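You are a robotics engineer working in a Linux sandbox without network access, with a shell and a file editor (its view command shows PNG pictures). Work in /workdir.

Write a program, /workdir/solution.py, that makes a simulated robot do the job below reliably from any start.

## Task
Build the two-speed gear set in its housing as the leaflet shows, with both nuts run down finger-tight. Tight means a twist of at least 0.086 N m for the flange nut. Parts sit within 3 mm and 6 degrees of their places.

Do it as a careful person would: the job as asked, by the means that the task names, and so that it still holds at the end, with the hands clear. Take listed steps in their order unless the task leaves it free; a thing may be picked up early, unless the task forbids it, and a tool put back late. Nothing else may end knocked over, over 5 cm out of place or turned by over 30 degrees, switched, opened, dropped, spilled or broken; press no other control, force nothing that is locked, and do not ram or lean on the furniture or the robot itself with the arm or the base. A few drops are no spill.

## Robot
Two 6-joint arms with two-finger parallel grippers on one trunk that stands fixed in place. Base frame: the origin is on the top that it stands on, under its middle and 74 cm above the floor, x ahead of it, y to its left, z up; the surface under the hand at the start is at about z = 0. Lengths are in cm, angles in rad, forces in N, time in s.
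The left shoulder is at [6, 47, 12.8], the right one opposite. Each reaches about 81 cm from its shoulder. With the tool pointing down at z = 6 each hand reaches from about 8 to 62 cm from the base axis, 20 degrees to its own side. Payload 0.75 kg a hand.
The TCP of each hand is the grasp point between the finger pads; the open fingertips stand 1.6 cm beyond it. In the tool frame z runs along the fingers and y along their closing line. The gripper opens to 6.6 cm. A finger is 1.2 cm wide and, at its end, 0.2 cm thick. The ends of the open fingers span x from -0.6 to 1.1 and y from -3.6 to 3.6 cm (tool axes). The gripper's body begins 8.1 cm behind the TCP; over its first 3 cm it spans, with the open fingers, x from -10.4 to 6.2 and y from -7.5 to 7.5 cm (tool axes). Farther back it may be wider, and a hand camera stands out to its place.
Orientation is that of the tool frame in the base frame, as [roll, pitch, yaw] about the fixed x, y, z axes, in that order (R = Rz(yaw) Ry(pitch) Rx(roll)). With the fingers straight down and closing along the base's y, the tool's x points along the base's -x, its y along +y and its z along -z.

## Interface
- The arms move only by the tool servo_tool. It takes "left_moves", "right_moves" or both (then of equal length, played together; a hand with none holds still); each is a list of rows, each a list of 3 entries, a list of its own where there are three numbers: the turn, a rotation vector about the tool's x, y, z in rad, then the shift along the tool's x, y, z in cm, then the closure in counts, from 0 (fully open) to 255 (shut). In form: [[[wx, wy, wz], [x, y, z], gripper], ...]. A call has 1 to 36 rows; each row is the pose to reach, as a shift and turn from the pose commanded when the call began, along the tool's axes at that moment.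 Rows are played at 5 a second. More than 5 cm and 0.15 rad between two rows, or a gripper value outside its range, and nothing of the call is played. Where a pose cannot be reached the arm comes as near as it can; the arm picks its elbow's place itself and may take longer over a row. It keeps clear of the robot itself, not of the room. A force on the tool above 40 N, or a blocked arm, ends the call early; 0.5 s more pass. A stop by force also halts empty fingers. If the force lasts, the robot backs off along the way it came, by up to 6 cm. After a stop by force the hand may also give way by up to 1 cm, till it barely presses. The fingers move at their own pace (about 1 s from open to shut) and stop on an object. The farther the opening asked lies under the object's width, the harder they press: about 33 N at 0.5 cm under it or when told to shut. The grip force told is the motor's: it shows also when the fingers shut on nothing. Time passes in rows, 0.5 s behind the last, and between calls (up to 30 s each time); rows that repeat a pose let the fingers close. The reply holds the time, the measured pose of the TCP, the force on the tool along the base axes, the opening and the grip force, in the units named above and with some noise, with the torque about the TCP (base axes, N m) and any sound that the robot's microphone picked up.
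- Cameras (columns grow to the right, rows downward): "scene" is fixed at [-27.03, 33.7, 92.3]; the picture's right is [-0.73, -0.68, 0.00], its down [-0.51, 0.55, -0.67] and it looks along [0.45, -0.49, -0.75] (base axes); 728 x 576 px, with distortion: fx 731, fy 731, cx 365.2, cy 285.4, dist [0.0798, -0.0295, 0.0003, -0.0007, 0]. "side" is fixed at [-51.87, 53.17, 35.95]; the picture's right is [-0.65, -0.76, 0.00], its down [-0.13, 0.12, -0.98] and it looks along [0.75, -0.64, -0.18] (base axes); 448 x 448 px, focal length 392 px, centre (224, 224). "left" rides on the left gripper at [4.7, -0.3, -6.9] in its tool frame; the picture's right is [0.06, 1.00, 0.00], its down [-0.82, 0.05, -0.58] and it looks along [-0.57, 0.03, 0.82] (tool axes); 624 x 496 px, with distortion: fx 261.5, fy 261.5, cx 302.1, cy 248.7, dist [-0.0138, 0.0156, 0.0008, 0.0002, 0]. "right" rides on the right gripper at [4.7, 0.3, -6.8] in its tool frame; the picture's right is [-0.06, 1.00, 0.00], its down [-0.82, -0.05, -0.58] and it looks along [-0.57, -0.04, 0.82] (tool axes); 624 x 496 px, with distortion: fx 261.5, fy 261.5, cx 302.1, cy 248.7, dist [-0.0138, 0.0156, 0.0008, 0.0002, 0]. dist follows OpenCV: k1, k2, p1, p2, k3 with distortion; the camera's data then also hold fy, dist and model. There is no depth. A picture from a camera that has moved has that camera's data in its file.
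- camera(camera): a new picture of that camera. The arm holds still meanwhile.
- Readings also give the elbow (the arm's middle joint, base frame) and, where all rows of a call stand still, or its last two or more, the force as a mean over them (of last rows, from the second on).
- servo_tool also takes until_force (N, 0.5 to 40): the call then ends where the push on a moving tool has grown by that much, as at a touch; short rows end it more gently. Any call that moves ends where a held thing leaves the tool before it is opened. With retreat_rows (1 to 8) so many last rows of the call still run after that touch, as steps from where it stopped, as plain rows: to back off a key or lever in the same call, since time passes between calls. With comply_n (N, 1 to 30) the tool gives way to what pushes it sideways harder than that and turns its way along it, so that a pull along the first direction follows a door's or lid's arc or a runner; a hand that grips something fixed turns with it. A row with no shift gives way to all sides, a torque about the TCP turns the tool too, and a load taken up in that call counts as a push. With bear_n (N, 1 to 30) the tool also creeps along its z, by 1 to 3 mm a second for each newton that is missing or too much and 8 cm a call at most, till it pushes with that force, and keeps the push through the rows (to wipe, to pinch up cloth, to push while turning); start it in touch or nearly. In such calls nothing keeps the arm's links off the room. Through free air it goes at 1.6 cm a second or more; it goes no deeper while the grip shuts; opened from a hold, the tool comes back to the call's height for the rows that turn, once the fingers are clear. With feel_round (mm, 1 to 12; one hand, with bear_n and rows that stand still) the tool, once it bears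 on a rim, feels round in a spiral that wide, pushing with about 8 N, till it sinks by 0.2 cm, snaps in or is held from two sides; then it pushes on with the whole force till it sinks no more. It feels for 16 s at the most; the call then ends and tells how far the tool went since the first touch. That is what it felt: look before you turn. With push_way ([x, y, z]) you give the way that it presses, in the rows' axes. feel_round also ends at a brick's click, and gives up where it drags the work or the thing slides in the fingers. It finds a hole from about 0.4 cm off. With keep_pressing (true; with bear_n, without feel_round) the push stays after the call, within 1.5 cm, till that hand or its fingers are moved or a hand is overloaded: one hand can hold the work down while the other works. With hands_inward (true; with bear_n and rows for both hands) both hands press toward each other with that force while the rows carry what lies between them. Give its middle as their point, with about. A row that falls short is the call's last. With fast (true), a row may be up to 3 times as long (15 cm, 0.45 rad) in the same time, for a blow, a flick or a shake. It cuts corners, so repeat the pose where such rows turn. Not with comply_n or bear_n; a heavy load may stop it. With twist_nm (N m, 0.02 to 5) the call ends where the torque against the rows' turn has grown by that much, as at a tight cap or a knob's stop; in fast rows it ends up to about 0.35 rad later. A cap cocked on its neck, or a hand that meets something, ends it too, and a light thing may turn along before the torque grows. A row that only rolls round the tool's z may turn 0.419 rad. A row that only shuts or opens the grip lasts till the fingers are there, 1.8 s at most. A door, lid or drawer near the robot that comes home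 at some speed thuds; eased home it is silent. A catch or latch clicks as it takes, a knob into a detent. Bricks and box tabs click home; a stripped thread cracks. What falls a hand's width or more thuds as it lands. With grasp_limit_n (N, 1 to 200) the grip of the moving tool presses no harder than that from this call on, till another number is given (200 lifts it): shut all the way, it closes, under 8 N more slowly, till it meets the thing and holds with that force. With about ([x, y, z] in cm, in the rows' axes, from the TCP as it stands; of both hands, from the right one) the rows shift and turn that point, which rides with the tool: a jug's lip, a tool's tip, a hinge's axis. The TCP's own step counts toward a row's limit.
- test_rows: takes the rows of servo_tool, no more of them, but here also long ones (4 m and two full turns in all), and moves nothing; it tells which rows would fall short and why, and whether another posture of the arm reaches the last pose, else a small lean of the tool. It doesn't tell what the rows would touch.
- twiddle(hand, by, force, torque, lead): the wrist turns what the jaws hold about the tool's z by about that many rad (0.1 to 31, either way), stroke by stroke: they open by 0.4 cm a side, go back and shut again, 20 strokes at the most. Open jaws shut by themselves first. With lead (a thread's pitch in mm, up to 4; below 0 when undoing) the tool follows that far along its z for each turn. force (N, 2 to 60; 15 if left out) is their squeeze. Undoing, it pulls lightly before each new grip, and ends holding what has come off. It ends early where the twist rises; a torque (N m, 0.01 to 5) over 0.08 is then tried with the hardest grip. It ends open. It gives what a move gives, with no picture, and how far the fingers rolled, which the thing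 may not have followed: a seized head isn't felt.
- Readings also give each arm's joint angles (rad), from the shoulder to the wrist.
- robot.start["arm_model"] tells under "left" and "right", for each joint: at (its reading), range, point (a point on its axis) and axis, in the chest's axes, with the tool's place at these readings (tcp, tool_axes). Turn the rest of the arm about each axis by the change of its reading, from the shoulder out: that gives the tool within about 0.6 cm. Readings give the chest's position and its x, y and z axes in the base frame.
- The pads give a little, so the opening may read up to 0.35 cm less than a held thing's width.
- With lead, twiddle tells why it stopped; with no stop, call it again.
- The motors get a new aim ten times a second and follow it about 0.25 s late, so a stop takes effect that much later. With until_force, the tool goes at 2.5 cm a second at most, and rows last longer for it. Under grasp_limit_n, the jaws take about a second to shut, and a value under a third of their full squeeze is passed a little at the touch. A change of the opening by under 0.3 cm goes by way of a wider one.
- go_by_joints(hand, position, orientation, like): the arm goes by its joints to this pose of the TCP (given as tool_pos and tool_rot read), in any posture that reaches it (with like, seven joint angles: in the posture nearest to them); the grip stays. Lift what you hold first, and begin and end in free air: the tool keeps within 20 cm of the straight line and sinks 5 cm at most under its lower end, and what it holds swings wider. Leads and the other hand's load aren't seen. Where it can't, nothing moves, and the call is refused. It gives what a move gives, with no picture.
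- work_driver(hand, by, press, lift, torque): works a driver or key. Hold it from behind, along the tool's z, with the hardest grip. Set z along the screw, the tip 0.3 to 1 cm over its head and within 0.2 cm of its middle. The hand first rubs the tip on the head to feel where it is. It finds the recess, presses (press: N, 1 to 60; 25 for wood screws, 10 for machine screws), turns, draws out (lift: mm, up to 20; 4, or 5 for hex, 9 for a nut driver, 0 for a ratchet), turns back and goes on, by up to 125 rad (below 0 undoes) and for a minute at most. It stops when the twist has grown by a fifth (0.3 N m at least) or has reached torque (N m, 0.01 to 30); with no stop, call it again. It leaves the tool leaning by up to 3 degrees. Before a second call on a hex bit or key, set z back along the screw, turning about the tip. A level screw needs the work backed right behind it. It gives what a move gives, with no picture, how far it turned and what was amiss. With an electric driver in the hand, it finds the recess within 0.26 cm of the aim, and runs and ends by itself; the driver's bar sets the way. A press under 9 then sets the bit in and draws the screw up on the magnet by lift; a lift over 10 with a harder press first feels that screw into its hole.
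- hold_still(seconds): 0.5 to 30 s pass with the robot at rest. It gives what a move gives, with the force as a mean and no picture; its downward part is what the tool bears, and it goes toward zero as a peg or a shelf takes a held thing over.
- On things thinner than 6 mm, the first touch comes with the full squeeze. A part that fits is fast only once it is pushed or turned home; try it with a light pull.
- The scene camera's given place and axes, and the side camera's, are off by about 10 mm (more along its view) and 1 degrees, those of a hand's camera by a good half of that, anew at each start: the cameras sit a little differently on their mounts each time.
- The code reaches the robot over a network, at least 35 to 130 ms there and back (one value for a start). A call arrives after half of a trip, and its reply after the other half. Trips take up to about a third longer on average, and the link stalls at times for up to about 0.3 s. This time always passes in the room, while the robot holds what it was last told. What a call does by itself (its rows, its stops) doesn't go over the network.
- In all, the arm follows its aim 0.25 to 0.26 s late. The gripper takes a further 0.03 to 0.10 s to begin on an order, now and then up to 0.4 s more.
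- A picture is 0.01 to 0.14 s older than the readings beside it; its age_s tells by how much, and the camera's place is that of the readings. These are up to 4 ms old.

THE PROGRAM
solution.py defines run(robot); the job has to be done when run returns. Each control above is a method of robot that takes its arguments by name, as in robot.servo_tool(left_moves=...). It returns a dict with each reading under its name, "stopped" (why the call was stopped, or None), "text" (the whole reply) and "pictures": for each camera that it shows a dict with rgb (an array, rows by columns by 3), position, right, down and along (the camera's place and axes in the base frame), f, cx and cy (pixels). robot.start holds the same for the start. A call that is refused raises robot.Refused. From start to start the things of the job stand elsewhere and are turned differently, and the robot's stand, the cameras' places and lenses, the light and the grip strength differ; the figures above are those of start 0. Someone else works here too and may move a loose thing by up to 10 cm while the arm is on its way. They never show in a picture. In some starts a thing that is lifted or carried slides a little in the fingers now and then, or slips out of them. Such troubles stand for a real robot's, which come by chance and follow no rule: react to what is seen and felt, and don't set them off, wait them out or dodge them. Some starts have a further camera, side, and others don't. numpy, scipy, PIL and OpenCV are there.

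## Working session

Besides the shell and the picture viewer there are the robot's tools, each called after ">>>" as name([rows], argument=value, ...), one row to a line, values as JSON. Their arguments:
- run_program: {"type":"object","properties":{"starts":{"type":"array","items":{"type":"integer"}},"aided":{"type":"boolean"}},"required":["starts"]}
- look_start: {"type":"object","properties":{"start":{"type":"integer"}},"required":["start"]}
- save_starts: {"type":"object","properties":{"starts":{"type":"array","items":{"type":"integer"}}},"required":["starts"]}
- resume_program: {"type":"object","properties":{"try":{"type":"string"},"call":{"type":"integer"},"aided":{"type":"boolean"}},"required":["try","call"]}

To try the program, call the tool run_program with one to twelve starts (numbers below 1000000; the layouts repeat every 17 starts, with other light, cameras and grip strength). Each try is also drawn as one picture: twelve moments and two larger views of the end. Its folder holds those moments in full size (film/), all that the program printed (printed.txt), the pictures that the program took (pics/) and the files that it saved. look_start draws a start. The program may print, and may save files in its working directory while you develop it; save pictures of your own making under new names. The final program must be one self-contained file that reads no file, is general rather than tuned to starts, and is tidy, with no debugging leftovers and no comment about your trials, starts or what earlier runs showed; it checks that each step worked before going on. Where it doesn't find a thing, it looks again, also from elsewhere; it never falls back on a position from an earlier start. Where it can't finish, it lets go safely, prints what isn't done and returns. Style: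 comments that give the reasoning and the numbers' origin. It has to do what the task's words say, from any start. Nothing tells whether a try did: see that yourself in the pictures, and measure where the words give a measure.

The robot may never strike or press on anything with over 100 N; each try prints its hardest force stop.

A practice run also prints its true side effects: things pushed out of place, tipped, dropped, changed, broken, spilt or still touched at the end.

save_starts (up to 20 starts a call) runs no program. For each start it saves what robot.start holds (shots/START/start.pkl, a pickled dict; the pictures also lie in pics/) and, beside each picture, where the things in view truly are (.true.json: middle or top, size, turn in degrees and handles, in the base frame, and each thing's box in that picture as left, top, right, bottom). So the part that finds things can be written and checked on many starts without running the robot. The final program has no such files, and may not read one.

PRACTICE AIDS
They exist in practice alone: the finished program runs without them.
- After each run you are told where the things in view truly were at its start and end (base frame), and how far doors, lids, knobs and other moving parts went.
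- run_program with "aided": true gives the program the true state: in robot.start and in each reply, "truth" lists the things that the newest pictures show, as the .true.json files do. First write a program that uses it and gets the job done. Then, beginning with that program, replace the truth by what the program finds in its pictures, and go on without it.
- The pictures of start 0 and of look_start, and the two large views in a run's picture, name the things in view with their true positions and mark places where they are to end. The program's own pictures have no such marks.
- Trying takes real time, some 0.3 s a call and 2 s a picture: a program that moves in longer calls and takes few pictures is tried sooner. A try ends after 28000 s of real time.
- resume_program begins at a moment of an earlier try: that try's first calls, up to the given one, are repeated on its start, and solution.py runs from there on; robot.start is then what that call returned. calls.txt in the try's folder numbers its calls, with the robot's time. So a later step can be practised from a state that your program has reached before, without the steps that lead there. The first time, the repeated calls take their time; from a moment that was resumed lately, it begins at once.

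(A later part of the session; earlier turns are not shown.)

```bash
cd /workdir && cat src/d_view.py src/e_arm.py
```

```text
# ---------------------------------------------------------------------------
# Pictures: a shape is found by laying its edges over the edges of the picture
# ---------------------------------------------------------------------------

# share: the part of the edges in view that were found; count: how many were in view;
# weight: the inverse covariance that the picture alone gives the pose.
# Mixes of the logarithms of red, green and blue that shade does not change, and the range that a
# colour has in them, less the table's value.
HUES = {"bronze": ((1, 0, -1), 0.2, 9), "red": ((1, -2, 1), 0.27, 9),
        "bright": ((1, -2, 1), 0.055, 0.155), "dark": ((1, -2, 1), 0.13, 0.3)}
Fit = namedtuple("Fit", "pose share count weight")


def credit(fit):
    """A fit's share, discounted where few edges were in view."""
    return fit.share * fit.count / (fit.count + 15)


def sample(image, pixels, how=cv2.INTER_LINEAR):
    return cv2.remap(image, pixels.astype(np.float32), None, how)


class View:
    """A picture, the pose of its camera, and the known things that may hide others."""

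    def __init__(self, picture, things=()):
        self.focal = np.array([picture["f"], picture.get("fy", picture["f"])])
        self.centre = np.array([picture["cx"], picture["cy"]])
        self.lens = np.array(picture.get("dist", np.zeros(5)), float)
        self.pose = shift(*picture["position"])
        axes = np.array([picture["right"], picture["down"], picture["along"]]).T
        self.pose[:3, :3] = Rotation.from_matrix(axes).as_matrix()
        self.things = list(things)
        self.take(cv2.GaussianBlur(np.asarray(picture["rgb"], np.float32), (0, 0), 0.7))
        self.free = np.zeros(self.image.shape[:2], np.uint8)
        self.free[4:-4, 4:-4] = 1

    def take(self, image):
        self.image = image
        self.slope_x = cv2.Scharr(image, -1, 1, 0, scale=1 / 32)
        self.slope_y = cv2.Scharr(image, -1, 0, 1, scale=1 / 32)
        self.grain = np.median(norm(self.slope_x[::3, ::3], axis=2))

    def single_out(self, shape, table_tint):
        """Mark what has a part's hue. Round steel shows its outline in nothing else."""
        mix, low, high = HUES[shape.colour]
        hue = np.log(self.image + 3) @ mix - table_tint[1:] @ mix[::2]
        self.marked = cv2.medianBlur(np.float32(np.clip(np.minimum(hue - low, high - hue) / 0.06 + 0.5, 0, 1)), 3)
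        self.marked[self.free == 0] = np.nan
        if shape.colour == "bright" and not shape.fold:
            self.take(np.dstack([0.25 * self.image, 120 * cv2.GaussianBlur(np.nan_to_num(self.marked), (0, 0), 0.7)]))

    def pixels(self, points):
        seen = carry(inv(self.pose), points)
        depth = np.maximum(seen[..., 2], 0.3)
        x, y = np.clip(seen[..., 0] / depth, -20, 20), np.clip(seen[..., 1] / depth, -20, 20)
        k1, k2, p1, p2, k3 = self.lens
        r = np.minimum(x * x + y * y, 3)
        bend = 1 + r * (k1 + r * (k2 + r * k3))
        bent = np.stack([x * bend + 2 * p1 * x * y + p2 * (r + 2 * x * x),
                         y * bend + 2 * p2 * x * y + p1 * (r + 2 * y * y)], -1)
        return bent * self.focal + self.centre

    def cover(self, corners, margin=4):
        """Leave out what lies behind the convex body with these corners."""
        hull = cv2.convexHull(np.rint(self.pixels(corners)).astype(np.int32))
        cv2.fillConvexPoly(self.free, hull, 0)
        cv2.polylines(self.free, [hull], True, 0, 2 * margin)

    def wipe_known(self):
        """Leave out the edges of the known things, so that no other shape can lean on them."""
        strokes = []
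        for thing in self.things:
            pose = self.fit(thing.shape, thing.pose, doubt(0.2, 0.1, 0.01, 0.03)).pose
            points, ways = self.edges(thing.shape, pose)
            ends = points[:, None] + ways[:, None] * [[-0.2], [0.2]]
            strokes += list(np.rint(self.pixels(carry(pose, ends))).astype(np.int32))
        cv2.polylines(self.free, strokes, False, 0, 5)

    def shows(self, points, but=None):
        """Which points are in sight; the thing of shape and pose `but` hides none."""
        if not len(points):
            return np.zeros(0, bool)
        shown = sample(self.free, self.pixels(points)[None], cv2.INTER_NEAREST)[0] > 0
        for thing in self.things:
            if not (but and thing.shape is but[0] and apart(thing.pose, but[1]) < 2):
                local = inv(thing.pose)
                shown[shown] = ~thing.shape.hides(carry(local, points[shown]),
                                                  (local @ self.pose)[:3, 3])
        return shown

    def tints(self, points, but=None):
        """Colours of those points in sight, as logarithms: green, red and blue over green."""
        points = points[self.shows(points, but)]
        if not len(points):
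            return np.full((1, 3), np.nan)
        red, green, blue = np.log(sample(self.image, self.pixels(points)[None])[0, :, :3] + 3).T
        return np.c_[green, red - green, blue - green]

    def edges(self, shape, pose):
        points, ways = shape.edges((inv(pose) @ self.pose)[:3, 3])
        shown = self.shows(carry(pose, points), (shape, pose))
        return points[shown], ways[shown]

    def project(self, pose, points, ways):
        """Pixels of edge points, the normals there, and how far moves of pose shift them."""
        pixels = self.pixels(carry(pose, points))
        tangents = unit(self.pixels(carry(pose, points + 0.02 * ways)) - pixels)
        normals = np.c_[tangents[:, 1], -tangents[:, 0]]
        relative = inv(self.pose) @ pose
        seen = carry(relative, points)
        pull = normals * self.focal / seen[:, 2:]
        pull = np.c_[pull, -(pull * seen[:, :2]).sum(1) / seen[:, 2]] @ relative[:3, :3]
        return pixels, normals, np.c_[pull, np.cross(points, pull)]

    def slopes(self, pixels, normals):
        """Colour change across and along each edge, for a row of pixels to each normal."""
        gx = sample(self.slope_x, pixels, cv2.INTER_CUBIC)
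        gy = sample(self.slope_y, pixels, cv2.INTER_CUBIC)
        nx, ny = normals[:, 0, None, None], normals[:, 1, None, None]
        return norm(gx * nx + gy * ny, axis=2), norm(gy * nx - gx * ny, axis=2)

    def match(self, pixels, normals, reach):
        """How far off the likeliest edge lies along each normal, and how much it counts."""
        offsets = np.arange(-reach - 1, reach + 1.01, 0.5)
        across, lengthwise = self.slopes(pixels[:, None] + normals[:, None] * offsets[:, None],
                                         normals)
        inner = across[:, 1:-1]
        peak = ((inner >= across[:, :-2]) & (inner > across[:, 2:])
                & (inner > 1.5 * lengthwise[:, 1:-1]) & (inner > 3 * self.grain + 0.5))
        merit = peak * np.sqrt(inner) * np.exp(-(offsets[1:-1] / reach) ** 2)
        row, best = np.arange(len(pixels)), merit.argmax(1) + 1
        before, top, after = (across[row, best + k] for k in (-1, 0, 1))
        summit = 0.25 * (after - before) / np.maximum(2 * top - before - after, 1e-6)
        found = peak.any(1)
        return found * (offsets[best] + summit), found * top / (top + 8 * self.grain + 3)

    def fit(self, shape, pose, spread, reaches=(5, 3, 2, 1.5), expected=None):
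        """Robust least squares from pose on; expected and spread are what is known before."""
        expected = pose if expected is None else expected
        prior = inv(spread)
        for reach in reaches:
            points, ways = self.edges(shape, pose)
            if len(points) < 8:
                return Fit(expected, 0.0, 0, np.zeros((6, 6)))
            pixels, normals, moves = self.project(pose, points, ways)
            moves[:, 5] *= shape.fold > 0
            gaps, trust = self.match(pixels, normals, reach)
            change = np.zeros(6)
            for _ in range(4):
                # An edge is good to half a pixel; those that disagree fade out.
                weights = trust / 0.5 ** 2 / (1 + ((gaps - moves @ change) * 4 / reach) ** 2)
                weight = moves.T @ (moves * weights[:, None])
                pull = moves.T @ (weights * gaps) + prior @ between(pose, expected)
                change = np.linalg.solve(weight + prior, pull)
            pose = pose @ step(change)
        share = np.mean((trust > 0) & (abs(gaps - moves @ change) < 1))
        return Fit(pose, share, len(points), weight)

    def slide(self, shape, pose, reach):
        """Move the shape by up to reach pixels to where it lies best: (merit, pose)."""
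        points, ways = self.edges(shape, pose)
        if len(points) < 8:
            return 0.0, pose
        every = len(points) // 120 + 1
        pixels, normals, _ = self.project(pose, points[::every], ways[::every])
        row = np.arange(-reach, reach + 1, 2.0)
        offsets = np.stack(np.meshgrid(row, row), -1).reshape(-1, 2)
        across, lengthwise = self.slopes(pixels[:, None] + offsets, normals)
        merit = (np.maximum(across - lengthwise, 0) / (across + 8)).mean(0)
        ray = carry(inv(self.pose) @ pose, points.mean(0))
        moved = ray / ray[2] + np.r_[offsets[merit.argmax()] / self.focal, 0]
        swing = turn(np.cross(unit(ray), unit(moved)))
        return merit.max(), self.pose @ swing @ inv(self.pose) @ pose

    def hunt(self, shape, pose, spread, tries, reach):
        """A fit from afar: it starts from the best of many poses drawn from the spread."""
        draws = np.random.default_rng(0).multivariate_normal(np.zeros(6), spread, tries)
        draws[0] = 0
        starts = sorted((self.slide(shape, pose @ step(draw), reach) for draw in draws),
                        key=lambda start: -start[0])
        fits = [self.fit(shape, start, spread, (8, 6, 4, 3, 2, 1.5)[2 * (reach < 16):], pose)
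                for _, start in starts[:4]]
        return max([self.fit(shape, pose, spread)] + fits, key=credit)


class Plan:
    """A picture redrawn as seen from above, true for things at one height."""

    def __init__(self, view, middle, reach, height, cell):
        self.view, self.cell, self.height = view, cell, height
        row = np.arange(-reach, reach, cell)
        self.corner = np.asarray(middle[:2]) + row[0]
        x, y = np.meshgrid(middle[0] + row, middle[1] + row)
        pixels = view.pixels(np.dstack([x, y, np.full_like(x, height)]))
        blur = 0.4 * cell * view.focal[0] / norm(view.pose[:3, 3] - [*middle[:2], height])
        image = sample(cv2.GaussianBlur(view.image, (0, 0), blur), pixels)
        image -= cv2.GaussianBlur(image, (0, 0), 2.5)  # soft shadows are no edges
        gx, gy = (cv2.Scharr(image, -1, *order, scale=1 / 32) for order in ((1, 0), (0, 1)))
        # Doubling the angle of the slope makes dark-on-light and light-on-dark alike.
        field = np.dstack([(gx * gx - gy * gy).sum(2), 2 * (gx * gy).sum(2)])
        free = sample(view.free, pixels, cv2.INTER_NEAREST)
        field *= (free / ((gx * gx + gy * gy).sum(2) + (2 * view.grain + 2) ** 2))[..., None]
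        self.field = field

    def find(self, shape, count, yaws=None):
        """The best few places of an upright shape: (merit, pose)."""
        level = abs(shape.points[:, 2] - shape.face) < 0.15
        points, ways = (a[level, :2] @ [1, 1j] for a in (shape.points, shape.ways))
        half = int(abs(points).max() / self.cell) + 2
        if yaws is None:
            period = 2 * PI / shape.fold if shape.fold else 1e-3
            yaws = np.linspace(0, period, int(period * half / 1.5) + 1, endpoint=False)
        best, turned = np.zeros((2,) + self.field.shape[:2], np.float32)
        padded = np.pad(self.field, ((half, half), (half, half), (0, 0)))
        for yaw in yaws:
            at, doubled = points * np.exp(1j * yaw) / self.cell, -(ways * np.exp(1j * yaw)) ** 2
            stamp = np.zeros((2 * half + 1, 2 * half + 1, 2), np.float32)
            cells = tuple(np.rint([at.imag + half, at.real + half]).astype(int))
            np.add.at(stamp, cells, np.c_[doubled.real, doubled.imag] / len(points))
            merit = cv2.matchTemplate(padded, stamp, cv2.TM_CCORR)
            turned[merit > best] = yaw
            best = np.maximum(best, merit)
        found = []
        for _ in range(count):
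            _, merit, _, (i, j) = cv2.minMaxLoc(best)
            place = shift(*self.corner + self.cell * np.array([i, j]), self.height - shape.face)
            found.append((merit, place @ about(Z, turned[j, i])))
            cv2.circle(best, (i, j), half // 2, 0, -1)
        return found


# ---------------------------------------------------------------------------
# The arms
# ---------------------------------------------------------------------------

# From the task's text and robot.start["arm_model"]: waist, shoulder, elbow and a wrist of
# three joints whose axes meet. The upper arm is cranked against the shoulder's zero.
SHOULDERS = {"left": np.array([6, 47, 12.8]), "right": np.array([6, -47, 12.8])}
UPPER_ARM, FOREARM, HAND, CRANK = 30.585, 30.0, 19.975, 0.19595
JOINT_AXES = Z, Y, Y, Z, Y, Z
DOWN = about(Y, PI)
# Joint ranges less a margin; elbow and wrist also keep away from their straight postures.
LOWEST = np.array([-2.9, -1.6, 0.55, -2.9, 0.3, -2.9])
HIGHEST = np.array([2.9, 1.15, 2.95, 2.9, 2.1, 2.9])
# Measured between aims and readings: a joint stops short by its friction (rad), the more so
# under load, and yields to that load (both in rad per N m).
FRICTION = np.array([4.8, 3.4, 4.6, 1.7, 1.6, 5.2]) * 1e-3
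BINDING = np.array([0, 1.12, 0.77, 1, 1, 0]) * 1e-3
YIELD = np.array([0, 2.35, 2.5, 4.5, 2.4, 0]) * 1e-3
# Play behind the motors, which no reading shows (rad).
PLAY = np.array([1, 1, 1.5, 3, 3, 4]) * 1e-3
# The end of a finger in the tool frame, from the task's text and the hand's own pictures.
FULL_OPEN, TIP_X, TIP_Z = 6.6, 0.2, 1.7


def links(side, joints):
    """The frames of the six joints and of the tool."""
    angles = joints + [0, CRANK, -CRANK, 0, 0, 0]
    frame, frames = shift(*SHOULDERS[side]), []
    for j, length in enumerate((0, UPPER_ARM, FOREARM, 0, 0, HAND)):
        frames.append(frame @ about(JOINT_AXES[j], angles[..., j]))
        frame = frames[-1] @ shift(z=length)
    return frames + [frame]


def posture(side, tool):
    """Joint angles for a tool pose, elbow up; out of reach the elbow comes out straight."""
    wrist = tool[..., :3, 3] - HAND * tool[..., :3, 2] - SHOULDERS[side]
    span = np.clip(norm(wrist, axis=-1), 1, UPPER_ARM + FOREARM - 1e-6)
    waist = np.arctan2(wrist[..., 1], wrist[..., 0])
    shoulder = (np.arctan2(norm(wrist[..., :2], axis=-1), wrist[..., 2])
                - np.arccos((UPPER_ARM ** 2 + span ** 2 - FOREARM ** 2) / (2 * UPPER_ARM * span)))
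    elbow = np.arccos((span ** 2 - UPPER_ARM ** 2 - FOREARM ** 2) / (2 * UPPER_ARM * FOREARM))
    rest = about(Y, -shoulder - elbow) @ about(Z, -waist) @ tool
    return np.stack([waist, shoulder - CRANK, elbow + CRANK,
                     np.arctan2(rest[..., 1, 2], rest[..., 0, 2]),
                     np.arccos(np.clip(rest[..., 2, 2], -1, 1)),
                     np.arctan2(rest[..., 2, 1], -rest[..., 2, 0])], -1)


def gravity(side, joints):
    """Torque of the arm's weight on each joint (N m), for rough masses of its three limbs."""
    frames = links(side, joints)
    torques = np.zeros(np.shape(joints))
    for k, kg, middle in (1, 0.93, [-1.2, 0, 20.7]), (2, 0.85, [0, 0, 18.2]), (5, 0.9, [-0.8, 0, 10]):
        for j in range(k + 1):
            lever = (frames[k] @ [*middle, 1])[..., :3] - frames[j][..., :3, 3]
            twist = np.cross(lever, -0.0981 * kg * UP)
            torques[..., j] += (twist * frames[j][..., :3, JOINT_AXES[j]]).sum(-1)
    return torques


def finger_edges():
    """The outline of the open fingers as their own camera sees it."""
    s = Shape()
    for side in (-1, 1):
        y = side * FULL_OPEN / 2
        s.line([-0.157, y, TIP_Z], [0.834, y, TIP_Z], 10)
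        s.line([-0.157, y, TIP_Z], [-1.243, y + side * 0.306, TIP_Z - 3], 20)
        s.line([0.834, y + side * 0.182, TIP_Z], [1.236, y + side * 1.062, TIP_Z - 2], 20)
    return s


def finger_corners(opening, side, backs):
    """The corners of a finger's cross-sections, so far back from its tip."""
    return np.array([(x, side * (opening / 2 + y), TIP_Z - back) for back in backs
                     for x in (-0.16 - 0.36 * back, 0.83 + 0.2 * back + 0.25 * max(back - 1.5, 0))
                     for y in (0.1 * back, 0.18 + 0.44 * back - 0.15 * max(back - 3, 0))])


def hand_points(opening):
    """Points on the hand's surface: fingers, body, camera and the camera's bracket."""
    sections = np.vstack([finger_corners(opening, side, np.arange(0, 7.1, 0.7))
                          for side in (-1, 1)]).reshape(-1, 2, 2, 3)
    points = [np.linspace(sections[:, 0], sections[:, 1], 4).reshape(-1, 3)]
    for x0, x1, y, z in (-2.5, 2.5, 7.5, -7.3), (3, 6.5, 1.5, -6.3), (-11, -4, 3.5, -9.2):
        points.append(list(itertools.product(np.linspace(x0, x1, 4), np.linspace(-y, y, int(y) + 2),
                                             (z, z - 4))))
    return np.vstack(points)


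def eased(rows):
    """The parts of a way that is so many full rows long, with short rows at both ends."""
    count = np.arange(1, int(rows + min(rows, 1)) + 3)
    lengths = np.minimum(np.minimum(count, count[::-1]), 3)
    return np.cumsum(lengths) / lengths.sum()


class Arm:
    """One arm. It is told true poses and makes up for what its readings get wrong."""

    # Expected size of the joints' zero errors, their bending per N m, and the camera's seat.
    TRIM_SPREAD = np.r_[[0.04] * 6, 1e-6, 0.002, 0.002, 0.01, 0.01, 0.01, [0.5] * 3, [0.01] * 3]

    def __init__(self, robot, side):
        self.robot, self.side = robot, side
        self.trim = np.zeros(18)
        self.sightings = []
        self.slack = np.eye(4)
        self.opening = FULL_OPEN
        self.read(robot.hold_still(seconds=0.5))
        self.lose_aim()
        view = View(robot.camera(camera=side)["pictures"][side])
        self.told_mount = inv(links(side, self.joints)[-1]) @ view.pose
        self.fingers = self.view = self.table_tint = None
        self.held = self.hold = None

    def read(self, reply):
        tool = shift(*reply[self.side + "_tool_pos"])
        tool[:3, :3] = Rotation.from_euler("xyz", reply[self.side + "_tool_rot"]).as_matrix()
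        self.joints = posture(self.side, tool)
        self.width = reply[self.side + "_grip_width"]
        self.twist = reply[self.side + "_wrist_torque"][2]

    def true_tool(self, joints, trim):
        bent = joints + trim[..., :6] + trim[..., 6:12] * gravity(self.side, joints)
        return links(self.side, bent)[-1]

    @property
    def tool(self):
        return self.true_tool(self.joints, self.trim) @ self.slack

    @property
    def mount(self):
        return self.told_mount @ step(self.trim[12:])

    def joints_for(self, tool):
        """The readings at which the tool is truly at that pose."""
        joints = posture(self.side, tool @ inv(self.slack)) - self.trim[:6]
        return joints - self.trim[6:12] * gravity(self.side, joints)

    def margin(self, tool):
        """How far (rad) the joints stay inside their ranges at that pose."""
        joints = self.joints_for(tool)
        return np.minimum(joints - LOWEST, HIGHEST - joints).min(-1)

    def leaned(self, tool, pivot):
        """That pose, its fingers raised away from the shoulder if it is out of reach."""
        outward = pivot - SHOULDERS[self.side]
        facing = shift(*pivot) @ about(Z, np.arctan2(outward[1], outward[0]))
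        poses = facing @ about(Y, -np.arange(0, 1.0, 0.03)) @ inv(facing) @ tool
        return poses[np.argmax(self.joints_for(poses)[:, 2] > LOWEST[2])]

    def spread(self, pose, play=PLAY):
        """Covariance that loose joints give the apparent pose of a thing at rest."""
        frames = links(self.side, self.joints)
        moves = np.array([restate(inv(frames[j]) @ pose)[:, 3 + JOINT_AXES[j]] * play[j]
                          for j in range(6)])
        return moves.T @ moves + doubt(0.02, 0.02, 0.001, 0.001)

    def aim_for(self, joints, drag=0.0):
        """The aim that brings the joints there; drag is the way each is turning, from -1 to 1."""
        load = gravity(self.side, joints)
        return joints + (FRICTION + BINDING * abs(load)) * drag - YIELD * load

    def lose_aim(self):
        """Rows are relative to an aim that cannot be read, so it has to be guessed."""
        self.aim, self.aim_gain = self.aim_for(self.joints), 1.0

    def play(self, aims, **options):
        """Send joint aims as rows, and tell whether they were all played."""
        closure = round(255 * np.clip(1 - self.opening / FULL_OPEN, 0, 1))
        while aims:
            poses = links(self.side, np.array([self.aim] + aims[:36]))[-1]
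            shifts, turns = norm(between(poses[:-1], poses[1:]).reshape(-1, 2, 3), axis=2).T
            # A call stays under half a turn, where a rotation vector would jump.
            count = max(np.searchsorted(np.cumsum(turns), 3.0), 1)
            rows = [[move[3:].tolist(), move[:3].tolist(), closure]
                    for move in between(poses[0], poses[1:count + 1])]
            reply = self.robot.servo_tool(**{self.side + "_moves": rows}, **options,
                                          fast=bool(shifts.max() > 4.9 or turns.max() > 0.148))
            self.read(reply)
            self.aim, aims = aims[count - 1].copy(), aims[count:]
            if reply["stopped"] or "out of reach" in reply["text"]:
                self.lose_aim()
                if "commanded pose is now the measured one" in reply["text"]:
                    self.aim = self.joints.copy()
                return False
        return True

    def line(self, start, end, pace):
        """Poses on the straight way, eased at both ends; pace is the longest row in cm."""
        # The hand must spin the way that its last joint allows, not the shortest way.
        change = posture(self.side, end) - posture(self.side, start)
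        spin = change[5] - change[0]
        move = between(start, end @ about(Z, -spin))
        rows = max(norm(move[:3]) / pace, (norm(move[3:]) + abs(spin)) * 20 / pace)
        return [start @ step(move * part) @ about(Z, spin * part) for part in eased(rows)]

    def move(self, *poses, pace=5.0, **how):
        return self.follow([pose for start, end in zip((self.tool,) + poses, poses)
                            for pose in self.line(start, end, pace)], **how)

    def follow(self, way, touching=False, rest=0):
        """One row to each pose, every joint aimed ahead by its friction and its sag."""
        aims, last, drag = [], self.joints, 0.0
        for joints in self.joints_for(np.array(way)):
            drag = np.clip(drag + (joints - last) / 0.0007, -1, 1)
            aims.append(self.aim_for(joints, drag))
            last = joints
        played = self.play(aims + aims[-1:] * rest)
        if played and not touching:
            # In free air, what is left of the way shows the error of the guessed aim.
            self.aim += self.aim_gain * (self.joints - last)
            self.aim_gain = max(self.aim_gain / (1 + self.aim_gain), 0.2)
        return played

    def roll(self, angle, pace, **options):
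        """Turn the last joint alone, pace rad to a row."""
        return self.play([self.aim + np.eye(6)[5] * angle * part for part in eased(abs(angle) / pace)],
                         **options)

    def grip(self, opening, push=0.0):
        """Move the fingers while the arm rests; it keeps that part of its last push."""
        self.opening = opening
        self.play([push * self.aim + (1 - push) * self.aim_for(self.joints)])

    def settle(self, pose):
        """Short moves till the tool is at pose, for friction leaves each one a little off."""
        for _ in range(4):
            dbg("  grasp off", between(self.tool, pose) * [10, 10, 10, 1e3, 1e3, 1e3])
            if (abs(between(self.tool, pose)) < [0.2, 0.25, 0.13, 0.05, 0.05, 0.08]).all():
                return
            if not self.move(pose):
                raise Trouble(f"the {self.side} hand is blocked")
        # The fingertips may stand on something: ease off first, or they drag as they shut.
        self.grip(self.opening)

    def holds(self):
        """The pads give, so the opening reads up to 0.35 cm under the part's width."""
        return -0.4 < self.width - self.held.shape.width < 0.3

    def check_hold(self):
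        if not self.holds():
            raise Trouble(f"the {self.held.shape.name} is not in the fingers")

    def look(self, things=()):
        view = View(self.robot.camera(camera=self.side)["pictures"][self.side], things)
        self.joints = posture(self.side, view.pose @ inv(self.told_mount))
        self.slack = np.eye(4)
        view.pose = self.tool @ self.mount
        if self.fingers is None and self.width > FULL_OPEN - 0.05:
            self.find_fingers(view)
        for side, backs in itertools.product((-1, 1), ((0, 1.5), (1.5, 3), (3, 7))):
            view.cover(carry(self.tool, finger_corners(self.width, side, backs)))
        return view

    def find_fingers(self, view):
        """The fingertips in the picture tell how the camera sits on the hand."""
        to_tool = restate(inv(self.mount))
        spread = to_tool @ np.diag(self.TRIM_SPREAD[12:] ** 2) @ to_tool.T
        fit = view.hunt(finger_edges(), self.tool, spread, 16, 40)
        if fit.share > 0.8:
            self.fingers = inv(view.pose) @ fit.pose, fit.weight
            self.trim[12:] = between(self.told_mount, inv(fit.pose) @ view.pose)
            view.pose = self.tool @ self.mount

    def note(self, view, fit):
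        """Keep a sighting of the housing for the calibration."""
        weight = inv(self.spread(fit.pose) + inv(fit.weight + 1e-3 * np.eye(6)))
        self.sightings.append((self.joints, inv(view.pose) @ fit.pose, np.linalg.cholesky(weight)))

    def misfit(self, trim, housing):
        """Weighted disagreement of the sightings with a trim and a housing pose."""
        errors = [trim / self.TRIM_SPREAD]
        mount = self.told_mount @ step(trim[12:])
        if self.fingers:
            seen, weight = self.fingers
            weight = inv(inv(weight + 1e-3 * np.eye(6)) + doubt(0.02, 0.05, 0.02, 0.003, TIP_Z))
            errors.append(between(seen, inv(mount)) @ np.linalg.cholesky(weight))
        if self.sightings:
            joints, seen, roots = map(np.array, zip(*self.sightings))
            off = between(seen, inv(self.true_tool(joints, trim) @ mount) @ housing)
            off = np.einsum("ni,nij->nj", off, roots)
            errors.append((off / (1 + (off ** 2).sum(1, keepdims=True) / 30) ** 0.25).ravel())
        return np.concatenate(errors)
```

```bash
cd /workdir && cat src/f_bench.py
```

```text
# ---------------------------------------------------------------------------
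# The bench: where things are, and how a hand gets about between them
# ---------------------------------------------------------------------------

ON_TABLE = (PLATE, RACK, FORK, LARGE_DRIVE, LARGE_DRIVEN, SMALL_DRIVE, SMALL_DRIVEN, BEARING,
            SLEEVE, COLLAR, NUT)
COUNTS = {BEARING: 4, NUT: 2}
# A fallen part as two pictures show it: what speaks for it at all, and how well its edges fit.
Clue = namedtuple("Clue", "evidence edges pose")
# As far as the two hands reach.
TABLE = np.array(list(itertools.product(range(2, 63, 4), range(-54, 55, 4), [1.0])))


def hand_pose(point, heading, pitch=0.0):
    """The tool at a point, its camera looking along heading, its fingers raised by pitch."""
    return shift(*point) @ about(Z, heading) @ about(Y, -pitch) @ DOWN


def ground_tints(view, shape, pose, gap):
    """The colours of the ground just outside a shape."""
    corners = carry(pose, shape.corners).astype(np.float32)
    points, ways = along(cv2.convexHull(corners[:, :2].copy())[:, 0], 60)
    points = np.insert(points + gap * ways[:, ::-1] * [1, -1], 2, corners[:, 2].min(), 1)
    return view.tints(points[~shape.hides(carry(inv(pose), points), (inv(pose) @ view.pose)[:3, 3])])


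def bareness(view, shape, pose, table_tint):
    """How much of the ground round a shape has the table's hue."""
    _, red, blue = (ground_tints(view, shape, pose, 0.1 + 0.15 * shape.radius) - table_tint).T
    return np.mean((abs(red + blue) < 0.07) & (abs(red - blue) < 0.18))


def contrast(view, shape, pose):
    """From 0 to 1, how well the marked hue fills a part's outline and ends there."""
    inside = carry(pose, shape.patch if shape is BEARING else np.vstack([slab.inside for slab in shape.slabs]))
    hull = cv2.convexHull(np.float32(view.pixels(carry(pose, shape.corners))))[:, 0]
    points, ways = along(hull, 60)
    gap = 0.25 * view.focal[0] / norm(view.pose[:3, 3] - pose[:3, 3])
    within, around = (np.nan_to_num(sample(view.marked, pixels[None]), nan=0.4).mean()
                      for pixels in (view.pixels(inside), points + gap * ways[:, ::-1] * [1, -1]))
    return within * (1 - around) ** 2


def from_above(shape, rest):
    """The edges that a part lying that way shows from above, as a flat shape; and its pose in it."""
    if tilt_of(rest) == 0:
        return shape, rest
    rest = shift(*-carry(rest, shape.corners).mean(0)[:2]) @ rest
    points, ways = shape.edges(carry(inv(rest), 50 * UP))
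    points = carry(rest, points)
    flat = Shape(face=points[:, 2].mean())
    flat.edge(np.insert(points[:, :2], 2, flat.face, 1), ways @ rest[:3, :3].T)
    return flat, rest


def middle_of(shape, pose):
    return carry(pose, (shape.corners.min(0) + shape.corners.max(0)) / 2)


def settled(shape, pose):
    """The nearest pose in which the part rests on the table, if there is one close by."""
    rolls = about(Z, shape.headings * (shape.fold != 1))
    ups = np.vstack([(rest @ rolls)[:, 2, :3] for rest in shape.rests]) @ pose[:3, :3].T
    middle = shift(*middle_of(shape, pose))
    flat = middle @ turn(np.cross(ups[ups[:, 2].argmax()], UP)) @ inv(middle) @ pose
    gap = carry(flat, shape.corners)[:, 2].min()
    return shift(z=-gap) @ flat if gap < 0.6 and ups[:, 2].max() > 0.9 else pose


def fit_stray(view, shape, pose, reach):
    """A fallen part most likely lies flat; it is let tilt only where that fits clearly better."""
    def hunt(start, spread, tries):
        to_part = restate(inv(shift(*middle_of(shape, start))) @ start)
        return view.hunt(shape, start, to_part @ spread @ to_part.T + doubt(0, 0, 0, 0.2 * (shape.fold > 1)), tries, reach)

    flat = hunt(settled(shape, pose), doubt(0.4, 0.05, 0.005, 0.15), 8)
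    tilted = hunt(pose, doubt(0.4, 0.5, 0.2, 0.15), 16)
    sunk = carry(tilted.pose, shape.corners)[:, 2].min() < -0.35
    return flat if sunk or credit(tilted) < credit(flat) + 0.1 else tilted


def colour_of(view, shape, pose, table_tint=None):
    """A part's colour, judged against the table (best that round it) so that the light cancels."""
    if table_tint is None:
        table_tint = np.median(ground_tints(view, shape, pose, 1.2), 0)
    light, red, blue = np.median(view.tints(carry(pose, shape.patch), (shape, pose)), 0) - table_tint
    if max(red, -blue) > 0.22:
        return "red" if red > -blue else "bronze"
    # Black and grey parts stay bluish even where they glare.
    return "bright" if light - 3 * blue > -0.35 else "dark"


class Bench:
    def __init__(self, robot):
        self.robot = robot
        self.arms = [Arm(robot, side) for side in SHOULDERS]
        self.housing = Thing(HOUSING, np.eye(4))
        self.posts = [Thing(POST, np.eye(4))] + [Thing(ARM_FOOT, shift(*at[:2]))
                                                 for at in SHOULDERS.values()]
        self.loose, self.built = [], []
        self.working = self.lost_at = None

    @property
    def things(self):
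        return [self.housing] + self.built + self.loose

    # -- getting about --

    def room(self, points, but=None, floor=0.0):
        """The least distance of each set of points from all that rises above floor."""
        nearest = np.full(points.shape[:-2], 5.0)
        for thing in self.things + self.posts:
            reach = norm(points[..., :2] - thing.pose[:2, 3], axis=-1).min()
            if thing is not but and reach < thing.shape.radius + 5:
                local = carry(inv(thing.pose), points)
                for slab in thing.shape.slabs:
                    if thing.pose[2, 3] + slab.high[2] > floor:
                        nearest = np.minimum(nearest, slab.distance(local).min(-1))
        return nearest

    def travel(self, arm, goal, rest=1):
        """Up, across and down, high enough for the hand and its load to pass everything."""
        self.working = arm
        for other in self.arms:
            if other is not arm and abs(other.tool[1, 3]) < 40:
                self.fly(other, self.parking(other))
        self.fly(arm, goal, rest)

    def parking(self, arm):
        x, y, _ = SHOULDERS[arm.side]
        return hand_pose((x + 22, 0.92 * y, 18), 0.0)

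    def fly(self, arm, goal, rest=0):
        arm.slack = np.eye(4)
        points, pivot = hand_points(max(arm.width, arm.opening)), [0, 0, TIP_Z]
        if arm.held:
            load = carry(arm.hold, arm.held.shape.corners[::3])
            points, pivot = np.vstack([points, load]), arm.hold[:3, 3]
        start = arm.tool
        # Round the camera post, the way leads through the middle of the arm's own side.
        halfway = arm.line(start, goal, 5.0)
        aside = halfway[len(halfway) // 2].copy()
        aside[:2, 3] = 26, SHOULDERS[arm.side][1] / 2
        ways = []
        for stops, height in itertools.product(([start, goal], [start, aside, goal]), range(4, 20, 2)):
            tops = [shift(z=max(height - carry(pose, pivot)[2], 0)) @ pose for pose in stops]
            tops = [arm.leaned(pose, carry(pose, pivot)) for pose in tops]
            across = [pose for a, b in zip(tops, tops[1:]) for pose in arm.line(a, b, 1.5)]
            ways.append((self.room(carry(np.array(across), points)).min(), tops))
            if ways[-1][0] > 1.4:
                break
        room, tops = max(ways, key=lambda way: way[0])
        dbg("fly", arm.side, goal[:3, 3], "room", room, "z", tops[0][2, 3], len(tops))
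        stops = [a for a, b in zip(tops + [goal], [start] + tops) if not np.allclose(a, b)]
        if stops and not arm.move(*stops, rest=rest):
            raise Trouble(f"the {arm.side} arm was stopped on its way")

    def viewpoint(self, arm, point, distance, spin=0.0, lean=0.0, pitch=0.0, slope=0.13):
        """A pose from which the point shows at that slope to the tool's z; the fingertips are at 0.5."""
        outward = point - SHOULDERS[arm.side]
        pose = (shift(*point) @ about(Z, np.arctan2(outward[1], outward[0])) @ about(Y, -lean)
                @ hand_pose((0, 0, 0), spin, pitch)
                @ shift(slope * distance - arm.mount[0, 3], 0, -distance - arm.mount[2, 3]))
        return arm.leaned(pose, point)

    # -- the housing, and the arms' errors measured against it --

    def overviews(self):
        """Pictures of the whole table: the scene camera's, then one from each raised hand."""
        yield View(self.robot.camera(camera="scene")["pictures"]["scene"])
        for arm in self.arms:
            arm.move(hand_pose((18, SHOULDERS[arm.side][1] / 3, 26), 0.0), rest=2)
            view = arm.look()
            arm.move(self.parking(arm))
            yield view

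    def spot_housing(self):
        for view in self.overviews():
            places = Plan(view, (30, 0), 36, HOUSING.face, 0.25).find(HOUSING, 3)
            fits = [view.fit(HOUSING, pose @ about(Z, yaw), doubt(1, 1, 0.03, 0.05), (6, 4, 3, 2, 1.5))
                    for _, pose in places for yaw in (0, PI)]
            best = max(fits, key=credit)
            # Laid over it the wrong way round, the shape still finds two thirds of its edges.
            if best.share > 0.72:
                self.housing.pose = shift(*best.pose[:2, 3]) @ about(Z, yaw_of(best.pose))
                return
        raise Trouble("the housing is nowhere to be seen")

    def solve(self, arms, housing_doubt=1e-4):
        """Fit the arms' trims, and the housing's place, to all sightings."""
        def housing(v):
            return self.housing.pose @ step([v[0], v[1], 0, 0, 0, v[2] / 50])

        def errors(v):
            trims = zip(arms, v[3:].reshape(len(arms), -1))
            return np.concatenate([arm.misfit(trim, housing(v)) for arm, trim in trims]
                                  + [v[:3] / housing_doubt])

        now = np.concatenate([np.zeros(3)] + [arm.trim for arm in arms])
        best = least_squares(errors, now, method="lm", ftol=1e-4).x
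        self.housing.pose = housing(best)
        for arm, trim in zip(arms, best[3:].reshape(len(arms), -1)):
            arm.trim = trim

    def calibrate(self):
        """Each hand looks at the housing in five postures; the pictures serve the search too."""
        for arm in self.arms:
            arm.move(self.parking(arm))
        self.spot_housing()
        taken = []
        for arm in self.arms:
            for way in 2 * [(30, 0, 0.5), (25, 1.3, 0.1, 0.3), (23, 2.5, 0.3), (22, 0.3), (25, -1.3, 0.1, 0.3)]:
                self.travel(arm, self.viewpoint(arm, carry(self.housing.pose, DECK * UP), *way), 2)
                view = arm.look([self.housing])
                taken.append((arm, arm.joints, view))
                spread = arm.spread(self.housing.pose, np.full(6, 0.025)) + doubt(1, 1, 0.01, 0.02)
                view.things = []
                fit = view.hunt(HOUSING, self.housing.pose, spread / (1 + len(arm.sightings)) ** 2, 40, 40)
                if fit.share > 0.7:
                    arm.note(view, fit)
                    self.solve(self.arms, 1.5)
                if len(arm.sightings) == 5:
                    break
            if len(arm.sightings) < 3:
                raise Trouble(f"the {arm.side} hand's camera does not make out the housing")
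        for arm, joints, view in taken:
            view.pose, view.things = arm.true_tool(joints, arm.trim) @ arm.mount, self.things
            arm.view = view
        for arm in self.arms:
            arm.table_tint = np.nanmedian(np.vstack([ground_tints(view, HOUSING, self.housing.pose, 2.5)
                                                     for own, _, view in taken if own is arm]), 0)
        for arm, _, view in taken:
            self.scan(arm, view)

    def sight(self, arm, learn=False):
        """A picture near the housing; the housing in it tells where the hand truly is."""
        view = arm.look(self.things)
        fingers_only = view.free.copy()
        if arm.held:
            for slab in arm.held.shape.slabs:
                view.cover(carry(arm.tool @ arm.hold, slab.corners))
        fit = view.fit(HOUSING, self.housing.pose, arm.spread(self.housing.pose))
        if fit.share < 0.6:
            fit = view.hunt(HOUSING, self.housing.pose, 9 * arm.spread(self.housing.pose), 4, 16)
        view.free = fingers_only
        dbg("  sight", fit.share, fit.count, between(arm.tool, self.housing.pose @ inv(fit.pose) @ arm.tool) * [10, 10, 10, 1e3, 1e3, 1e3])
        if fit.share >= 0.6:
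            if learn:
                arm.note(view, fit)
                self.solve([arm])
            view.pose = self.housing.pose @ inv(fit.pose) @ view.pose
            arm.slack = inv(arm.tool) @ view.pose @ inv(arm.mount)
        return view

    # -- finding parts --

    def missing(self, shapes=ON_TABLE):
        known = [thing.shape for thing in self.things]
        return [shape for shape in shapes if known.count(shape) < COUNTS.get(shape, 1)]

    def candidates(self, arm, view, shape, plan):
        """Places in a plan that have the shape's edges and colour, and bare table all round."""
        def looks_right(pose):
            return (bareness(view, shape, pose, arm.table_tint) > 0.7
                    and colour_of(view, shape, pose) == shape.colour)

        for merit, pose in plan.find(shape, 8 if shape.radius < 3 else 3):
            if merit > 0.2 and norm(view.pose[:3, 3] - pose[:3, 3]) < 45 and looks_right(pose):
                fit = view.fit(shape, pose, doubt(0.5, 0.2, 0.01, 0.2), (4, 3, 2, 1.5))
                if shape in (SMALL_DRIVE, LARGE_DRIVE):  # any tooth fits; the bore must decide
                    turned = fit.pose @ about(Z, shape.headings[:len(shape.headings) // 6])
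                    fit = max((view.fit(shape, pose, doubt(0.05, 0.05, 0.005, 0.01), (2, 1.5))
                               for pose in turned), key=credit)
                whole = len(shape.edges((inv(fit.pose) @ view.pose)[:3, 3])[0])
                least = 0.55 if shape in GEARS else 0.72
                if fit.count > 0.7 * whole and fit.share > least and looks_right(fit.pose):
                    yield fit

    def scan(self, arm, view):
        """Enter the missing things that a picture shows on the table."""
        ray = view.pose[:3, :3] @ [0, -0.35, 1]
        middle, plans = view.pose[:3, 3] - ray * view.pose[2, 3] / ray[2], {}
        for shape in self.missing():
            key = shape.face, 0.125 if shape.radius < 3 else 0.25
            if key not in plans:
                plans[key] = Plan(view, middle, 25, *key)
            for fit in self.candidates(arm, view, shape, plans[key]):
                if shape in self.missing() and self.room(fit.pose[None, :3, 3]) > 0.5:
                    dbg("found", shape.name, fit.pose[:3, 3], fit.share)
                    self.loose.append(Thing(shape, fit.pose))

    def could_lie(self, shape, pose, slack):
        """A part lies inside nothing, and rests on the table or on something known."""
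        corners = carry(pose, shape.corners[::3])
        gaps = self.room(corners[:, None])
        return (min(corners[:, 2].min(), np.percentile(gaps, 20)) > -slack
                and min(corners[:, 2].min(), gaps.min()) < slack)

    def evidence(self, view, shape, fit):
        """From 0 to 1, what speaks for a fallen part: its edges, and its hue against the ground."""
        return self.could_lie(shape, fit.pose, 0.55) * credit(fit) ** 0.5 * contrast(view, shape, fit.pose)

    def strays(self, view, shape, middle, reach):
        """Fits of a fallen part, however it lies and whatever it lies on; the likeliest first."""
        fits = []
        for rest in shape.rests:
            flat, rest = from_above(shape, rest)
            # It may lie on the table, the housing's base, its deck or the plate, or ring a shaft.
            for ground in (0, 1.2, DECK, PLATE_TOP) + (4, 6, 8) * (flat is shape):
                plan = Plan(view, middle, reach, ground + flat.face, 0.125)
                quarters = [0] if flat is shape else range(4)
                for (merit, place), quarter in itertools.product(plan.find(flat, 2 + int(reach / 2)), quarters):
                    pose = place @ about(Z, quarter * PI / 2) @ rest
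                    if (merit > 0.15 and self.could_lie(shape, pose, 0.9)
                            and contrast(view, shape, pose) > 0.25):
                        fits.append(fit_stray(view, shape, pose, 6))
        return sorted(fits, key=lambda fit: -self.evidence(view, shape, fit))

    def follow_up(self, arm, view, shape, checked):
        """Look at the likeliest stray in a picture from another side, and note how it holds up."""
        view.single_out(shape, arm.table_tint)
        view.wipe_known()
        fits = [fit for fit in self.strays(view, shape, arm.tool[:3, 3], 18)
                if sum(apart(fit.pose, clue.pose) < 2.5 for clue in checked) < 2]
        dbg("  strays", [(round(float(self.evidence(view, shape, fit)), 2), fit.pose[:3, 3], round(float(tilt_of(fit.pose)), 2)) for fit in fits[:2]], truth_near(np.eye(4), 200, shape.name))
        if not fits or self.evidence(view, shape, fits[0]) < 0.25:
            return
        middle = middle_of(shape, fits[0].pose)
        looks = list(self.close_looks(middle, 16))
        if not looks:
            return
        other, pose = max(looks, key=lambda look: apart(look[1] @ look[0].mount, view.pose))
        self.travel(other, pose)
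        closer = other.look(self.things)
        closer.single_out(shape, other.table_tint)
        closer.wipe_known()
        rivals = [fit for fit in fits if norm(middle_of(shape, fit.pose) - middle) < 2.5][:4]
        clues = []
        for rival in rivals + self.strays(closer, shape, middle, max(shape.radius, shape.height / 2) + 2)[:4]:
            second = fit_stray(closer, shape, rival.pose, 12)
            first = view.hunt(shape, second.pose, arm.spread(second.pose), 1, 4)
            evidence = min(self.evidence(view, shape, first), self.evidence(closer, shape, second))
            clues.append(Clue(evidence, credit(first) * credit(second), second.pose))
        checked.append(max(clues, key=lambda clue: clue.evidence * clue.edges))
        dbg("  checked", *checked[-1][:2], checked[-1].pose[:3, 3], checked[-1].pose[:3, 2], truth_off(checked[-1].pose, shape))

    def close_looks(self, point, distance):
        """Poses from which the nearer hand sees a point from above."""
        arm = self.working if abs(point[1]) < 8 else self.arms[int(point[1] < 0)]
        for spin in 0, 2.6, -1.3, 1.3:
            for farther in 0, 4, 8:
                pose = self.viewpoint(arm, point, distance + farther, spin, 0.1, slope=0.33)
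                if arm.margin(pose) > 0 and self.room(carry(pose, hand_points(FULL_OPEN))) > 1:
                    yield arm, pose
                    break

    def wide_looks(self, point, spread):
        """Poses that cover the table; each shows the most of what is still unseen near point."""
        likely = np.exp(-norm(TABLE[:, :2] - point, axis=1) / spread)
        lookouts = []
        for arm, x, y, heading in itertools.product(self.arms, (16, 27, 38), (0.3, 0.6, 0.9),
                                                    (0, -1.5, 1.5, 3.1)):
            pose = hand_pose((x, y * SHOULDERS[arm.side][1], 23), heading, 0.25)
            if arm.margin(pose) > 0 and self.room(carry(pose, hand_points(FULL_OPEN))) > 2:
                arm.view.pose = pose @ arm.mount
                covered = norm(TABLE - arm.view.pose[:3, 3], axis=1) < 42
                for corner in itertools.product((-2, 2), (-2, 2), [0]):
                    covered &= arm.view.shows(TABLE + corner)
                lookouts.append((arm, pose, covered))

        def worth(lookout):
            arm, pose, covered = lookout
            effort = 4 + abs(arm.joints_for(pose) - arm.joints).max() + 6 * (arm is not self.working)
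            return likely @ covered / effort

        for _ in range(24):
            lookouts.sort(key=worth)
            arm, pose, covered = lookouts.pop()
            likely[covered] *= 0.15
            yield arm, pose

    def search(self, shapes):
        """Look over the table, first where something went missing, till the shapes are found."""
        looks, checked = self.wide_looks((28, 0), 60), []
        if self.lost_at is not None:
            looks = itertools.chain(self.close_looks(np.r_[self.lost_at, 0], 22),
                                    self.wide_looks(self.lost_at, 15))
        for count in itertools.count():
            if not self.missing(shapes):
                return
            arm, pose = next(looks, (None, None))
            if not arm:
                raise Trouble("not found: " + ", ".join(shape.name for shape in self.missing(shapes)))
            arm.opening = FULL_OPEN
            self.travel(arm, pose)
            view = arm.look(self.things)
            self.scan(arm, view)
            if self.lost_at is not None and self.missing(shapes):
                self.follow_up(arm, view, shapes[0], checked)
                # The longer nothing better turns up, the less it takes to convince.
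                clues = [clue for clue in checked if clue.evidence > max(0.46 - 0.015 * count, 0.28)]
                if clues:
                    best = max(clues, key=lambda clue: clue.evidence * clue.edges)
                    self.loose.append(Thing(shapes[0], best.pose, stray=True))
```

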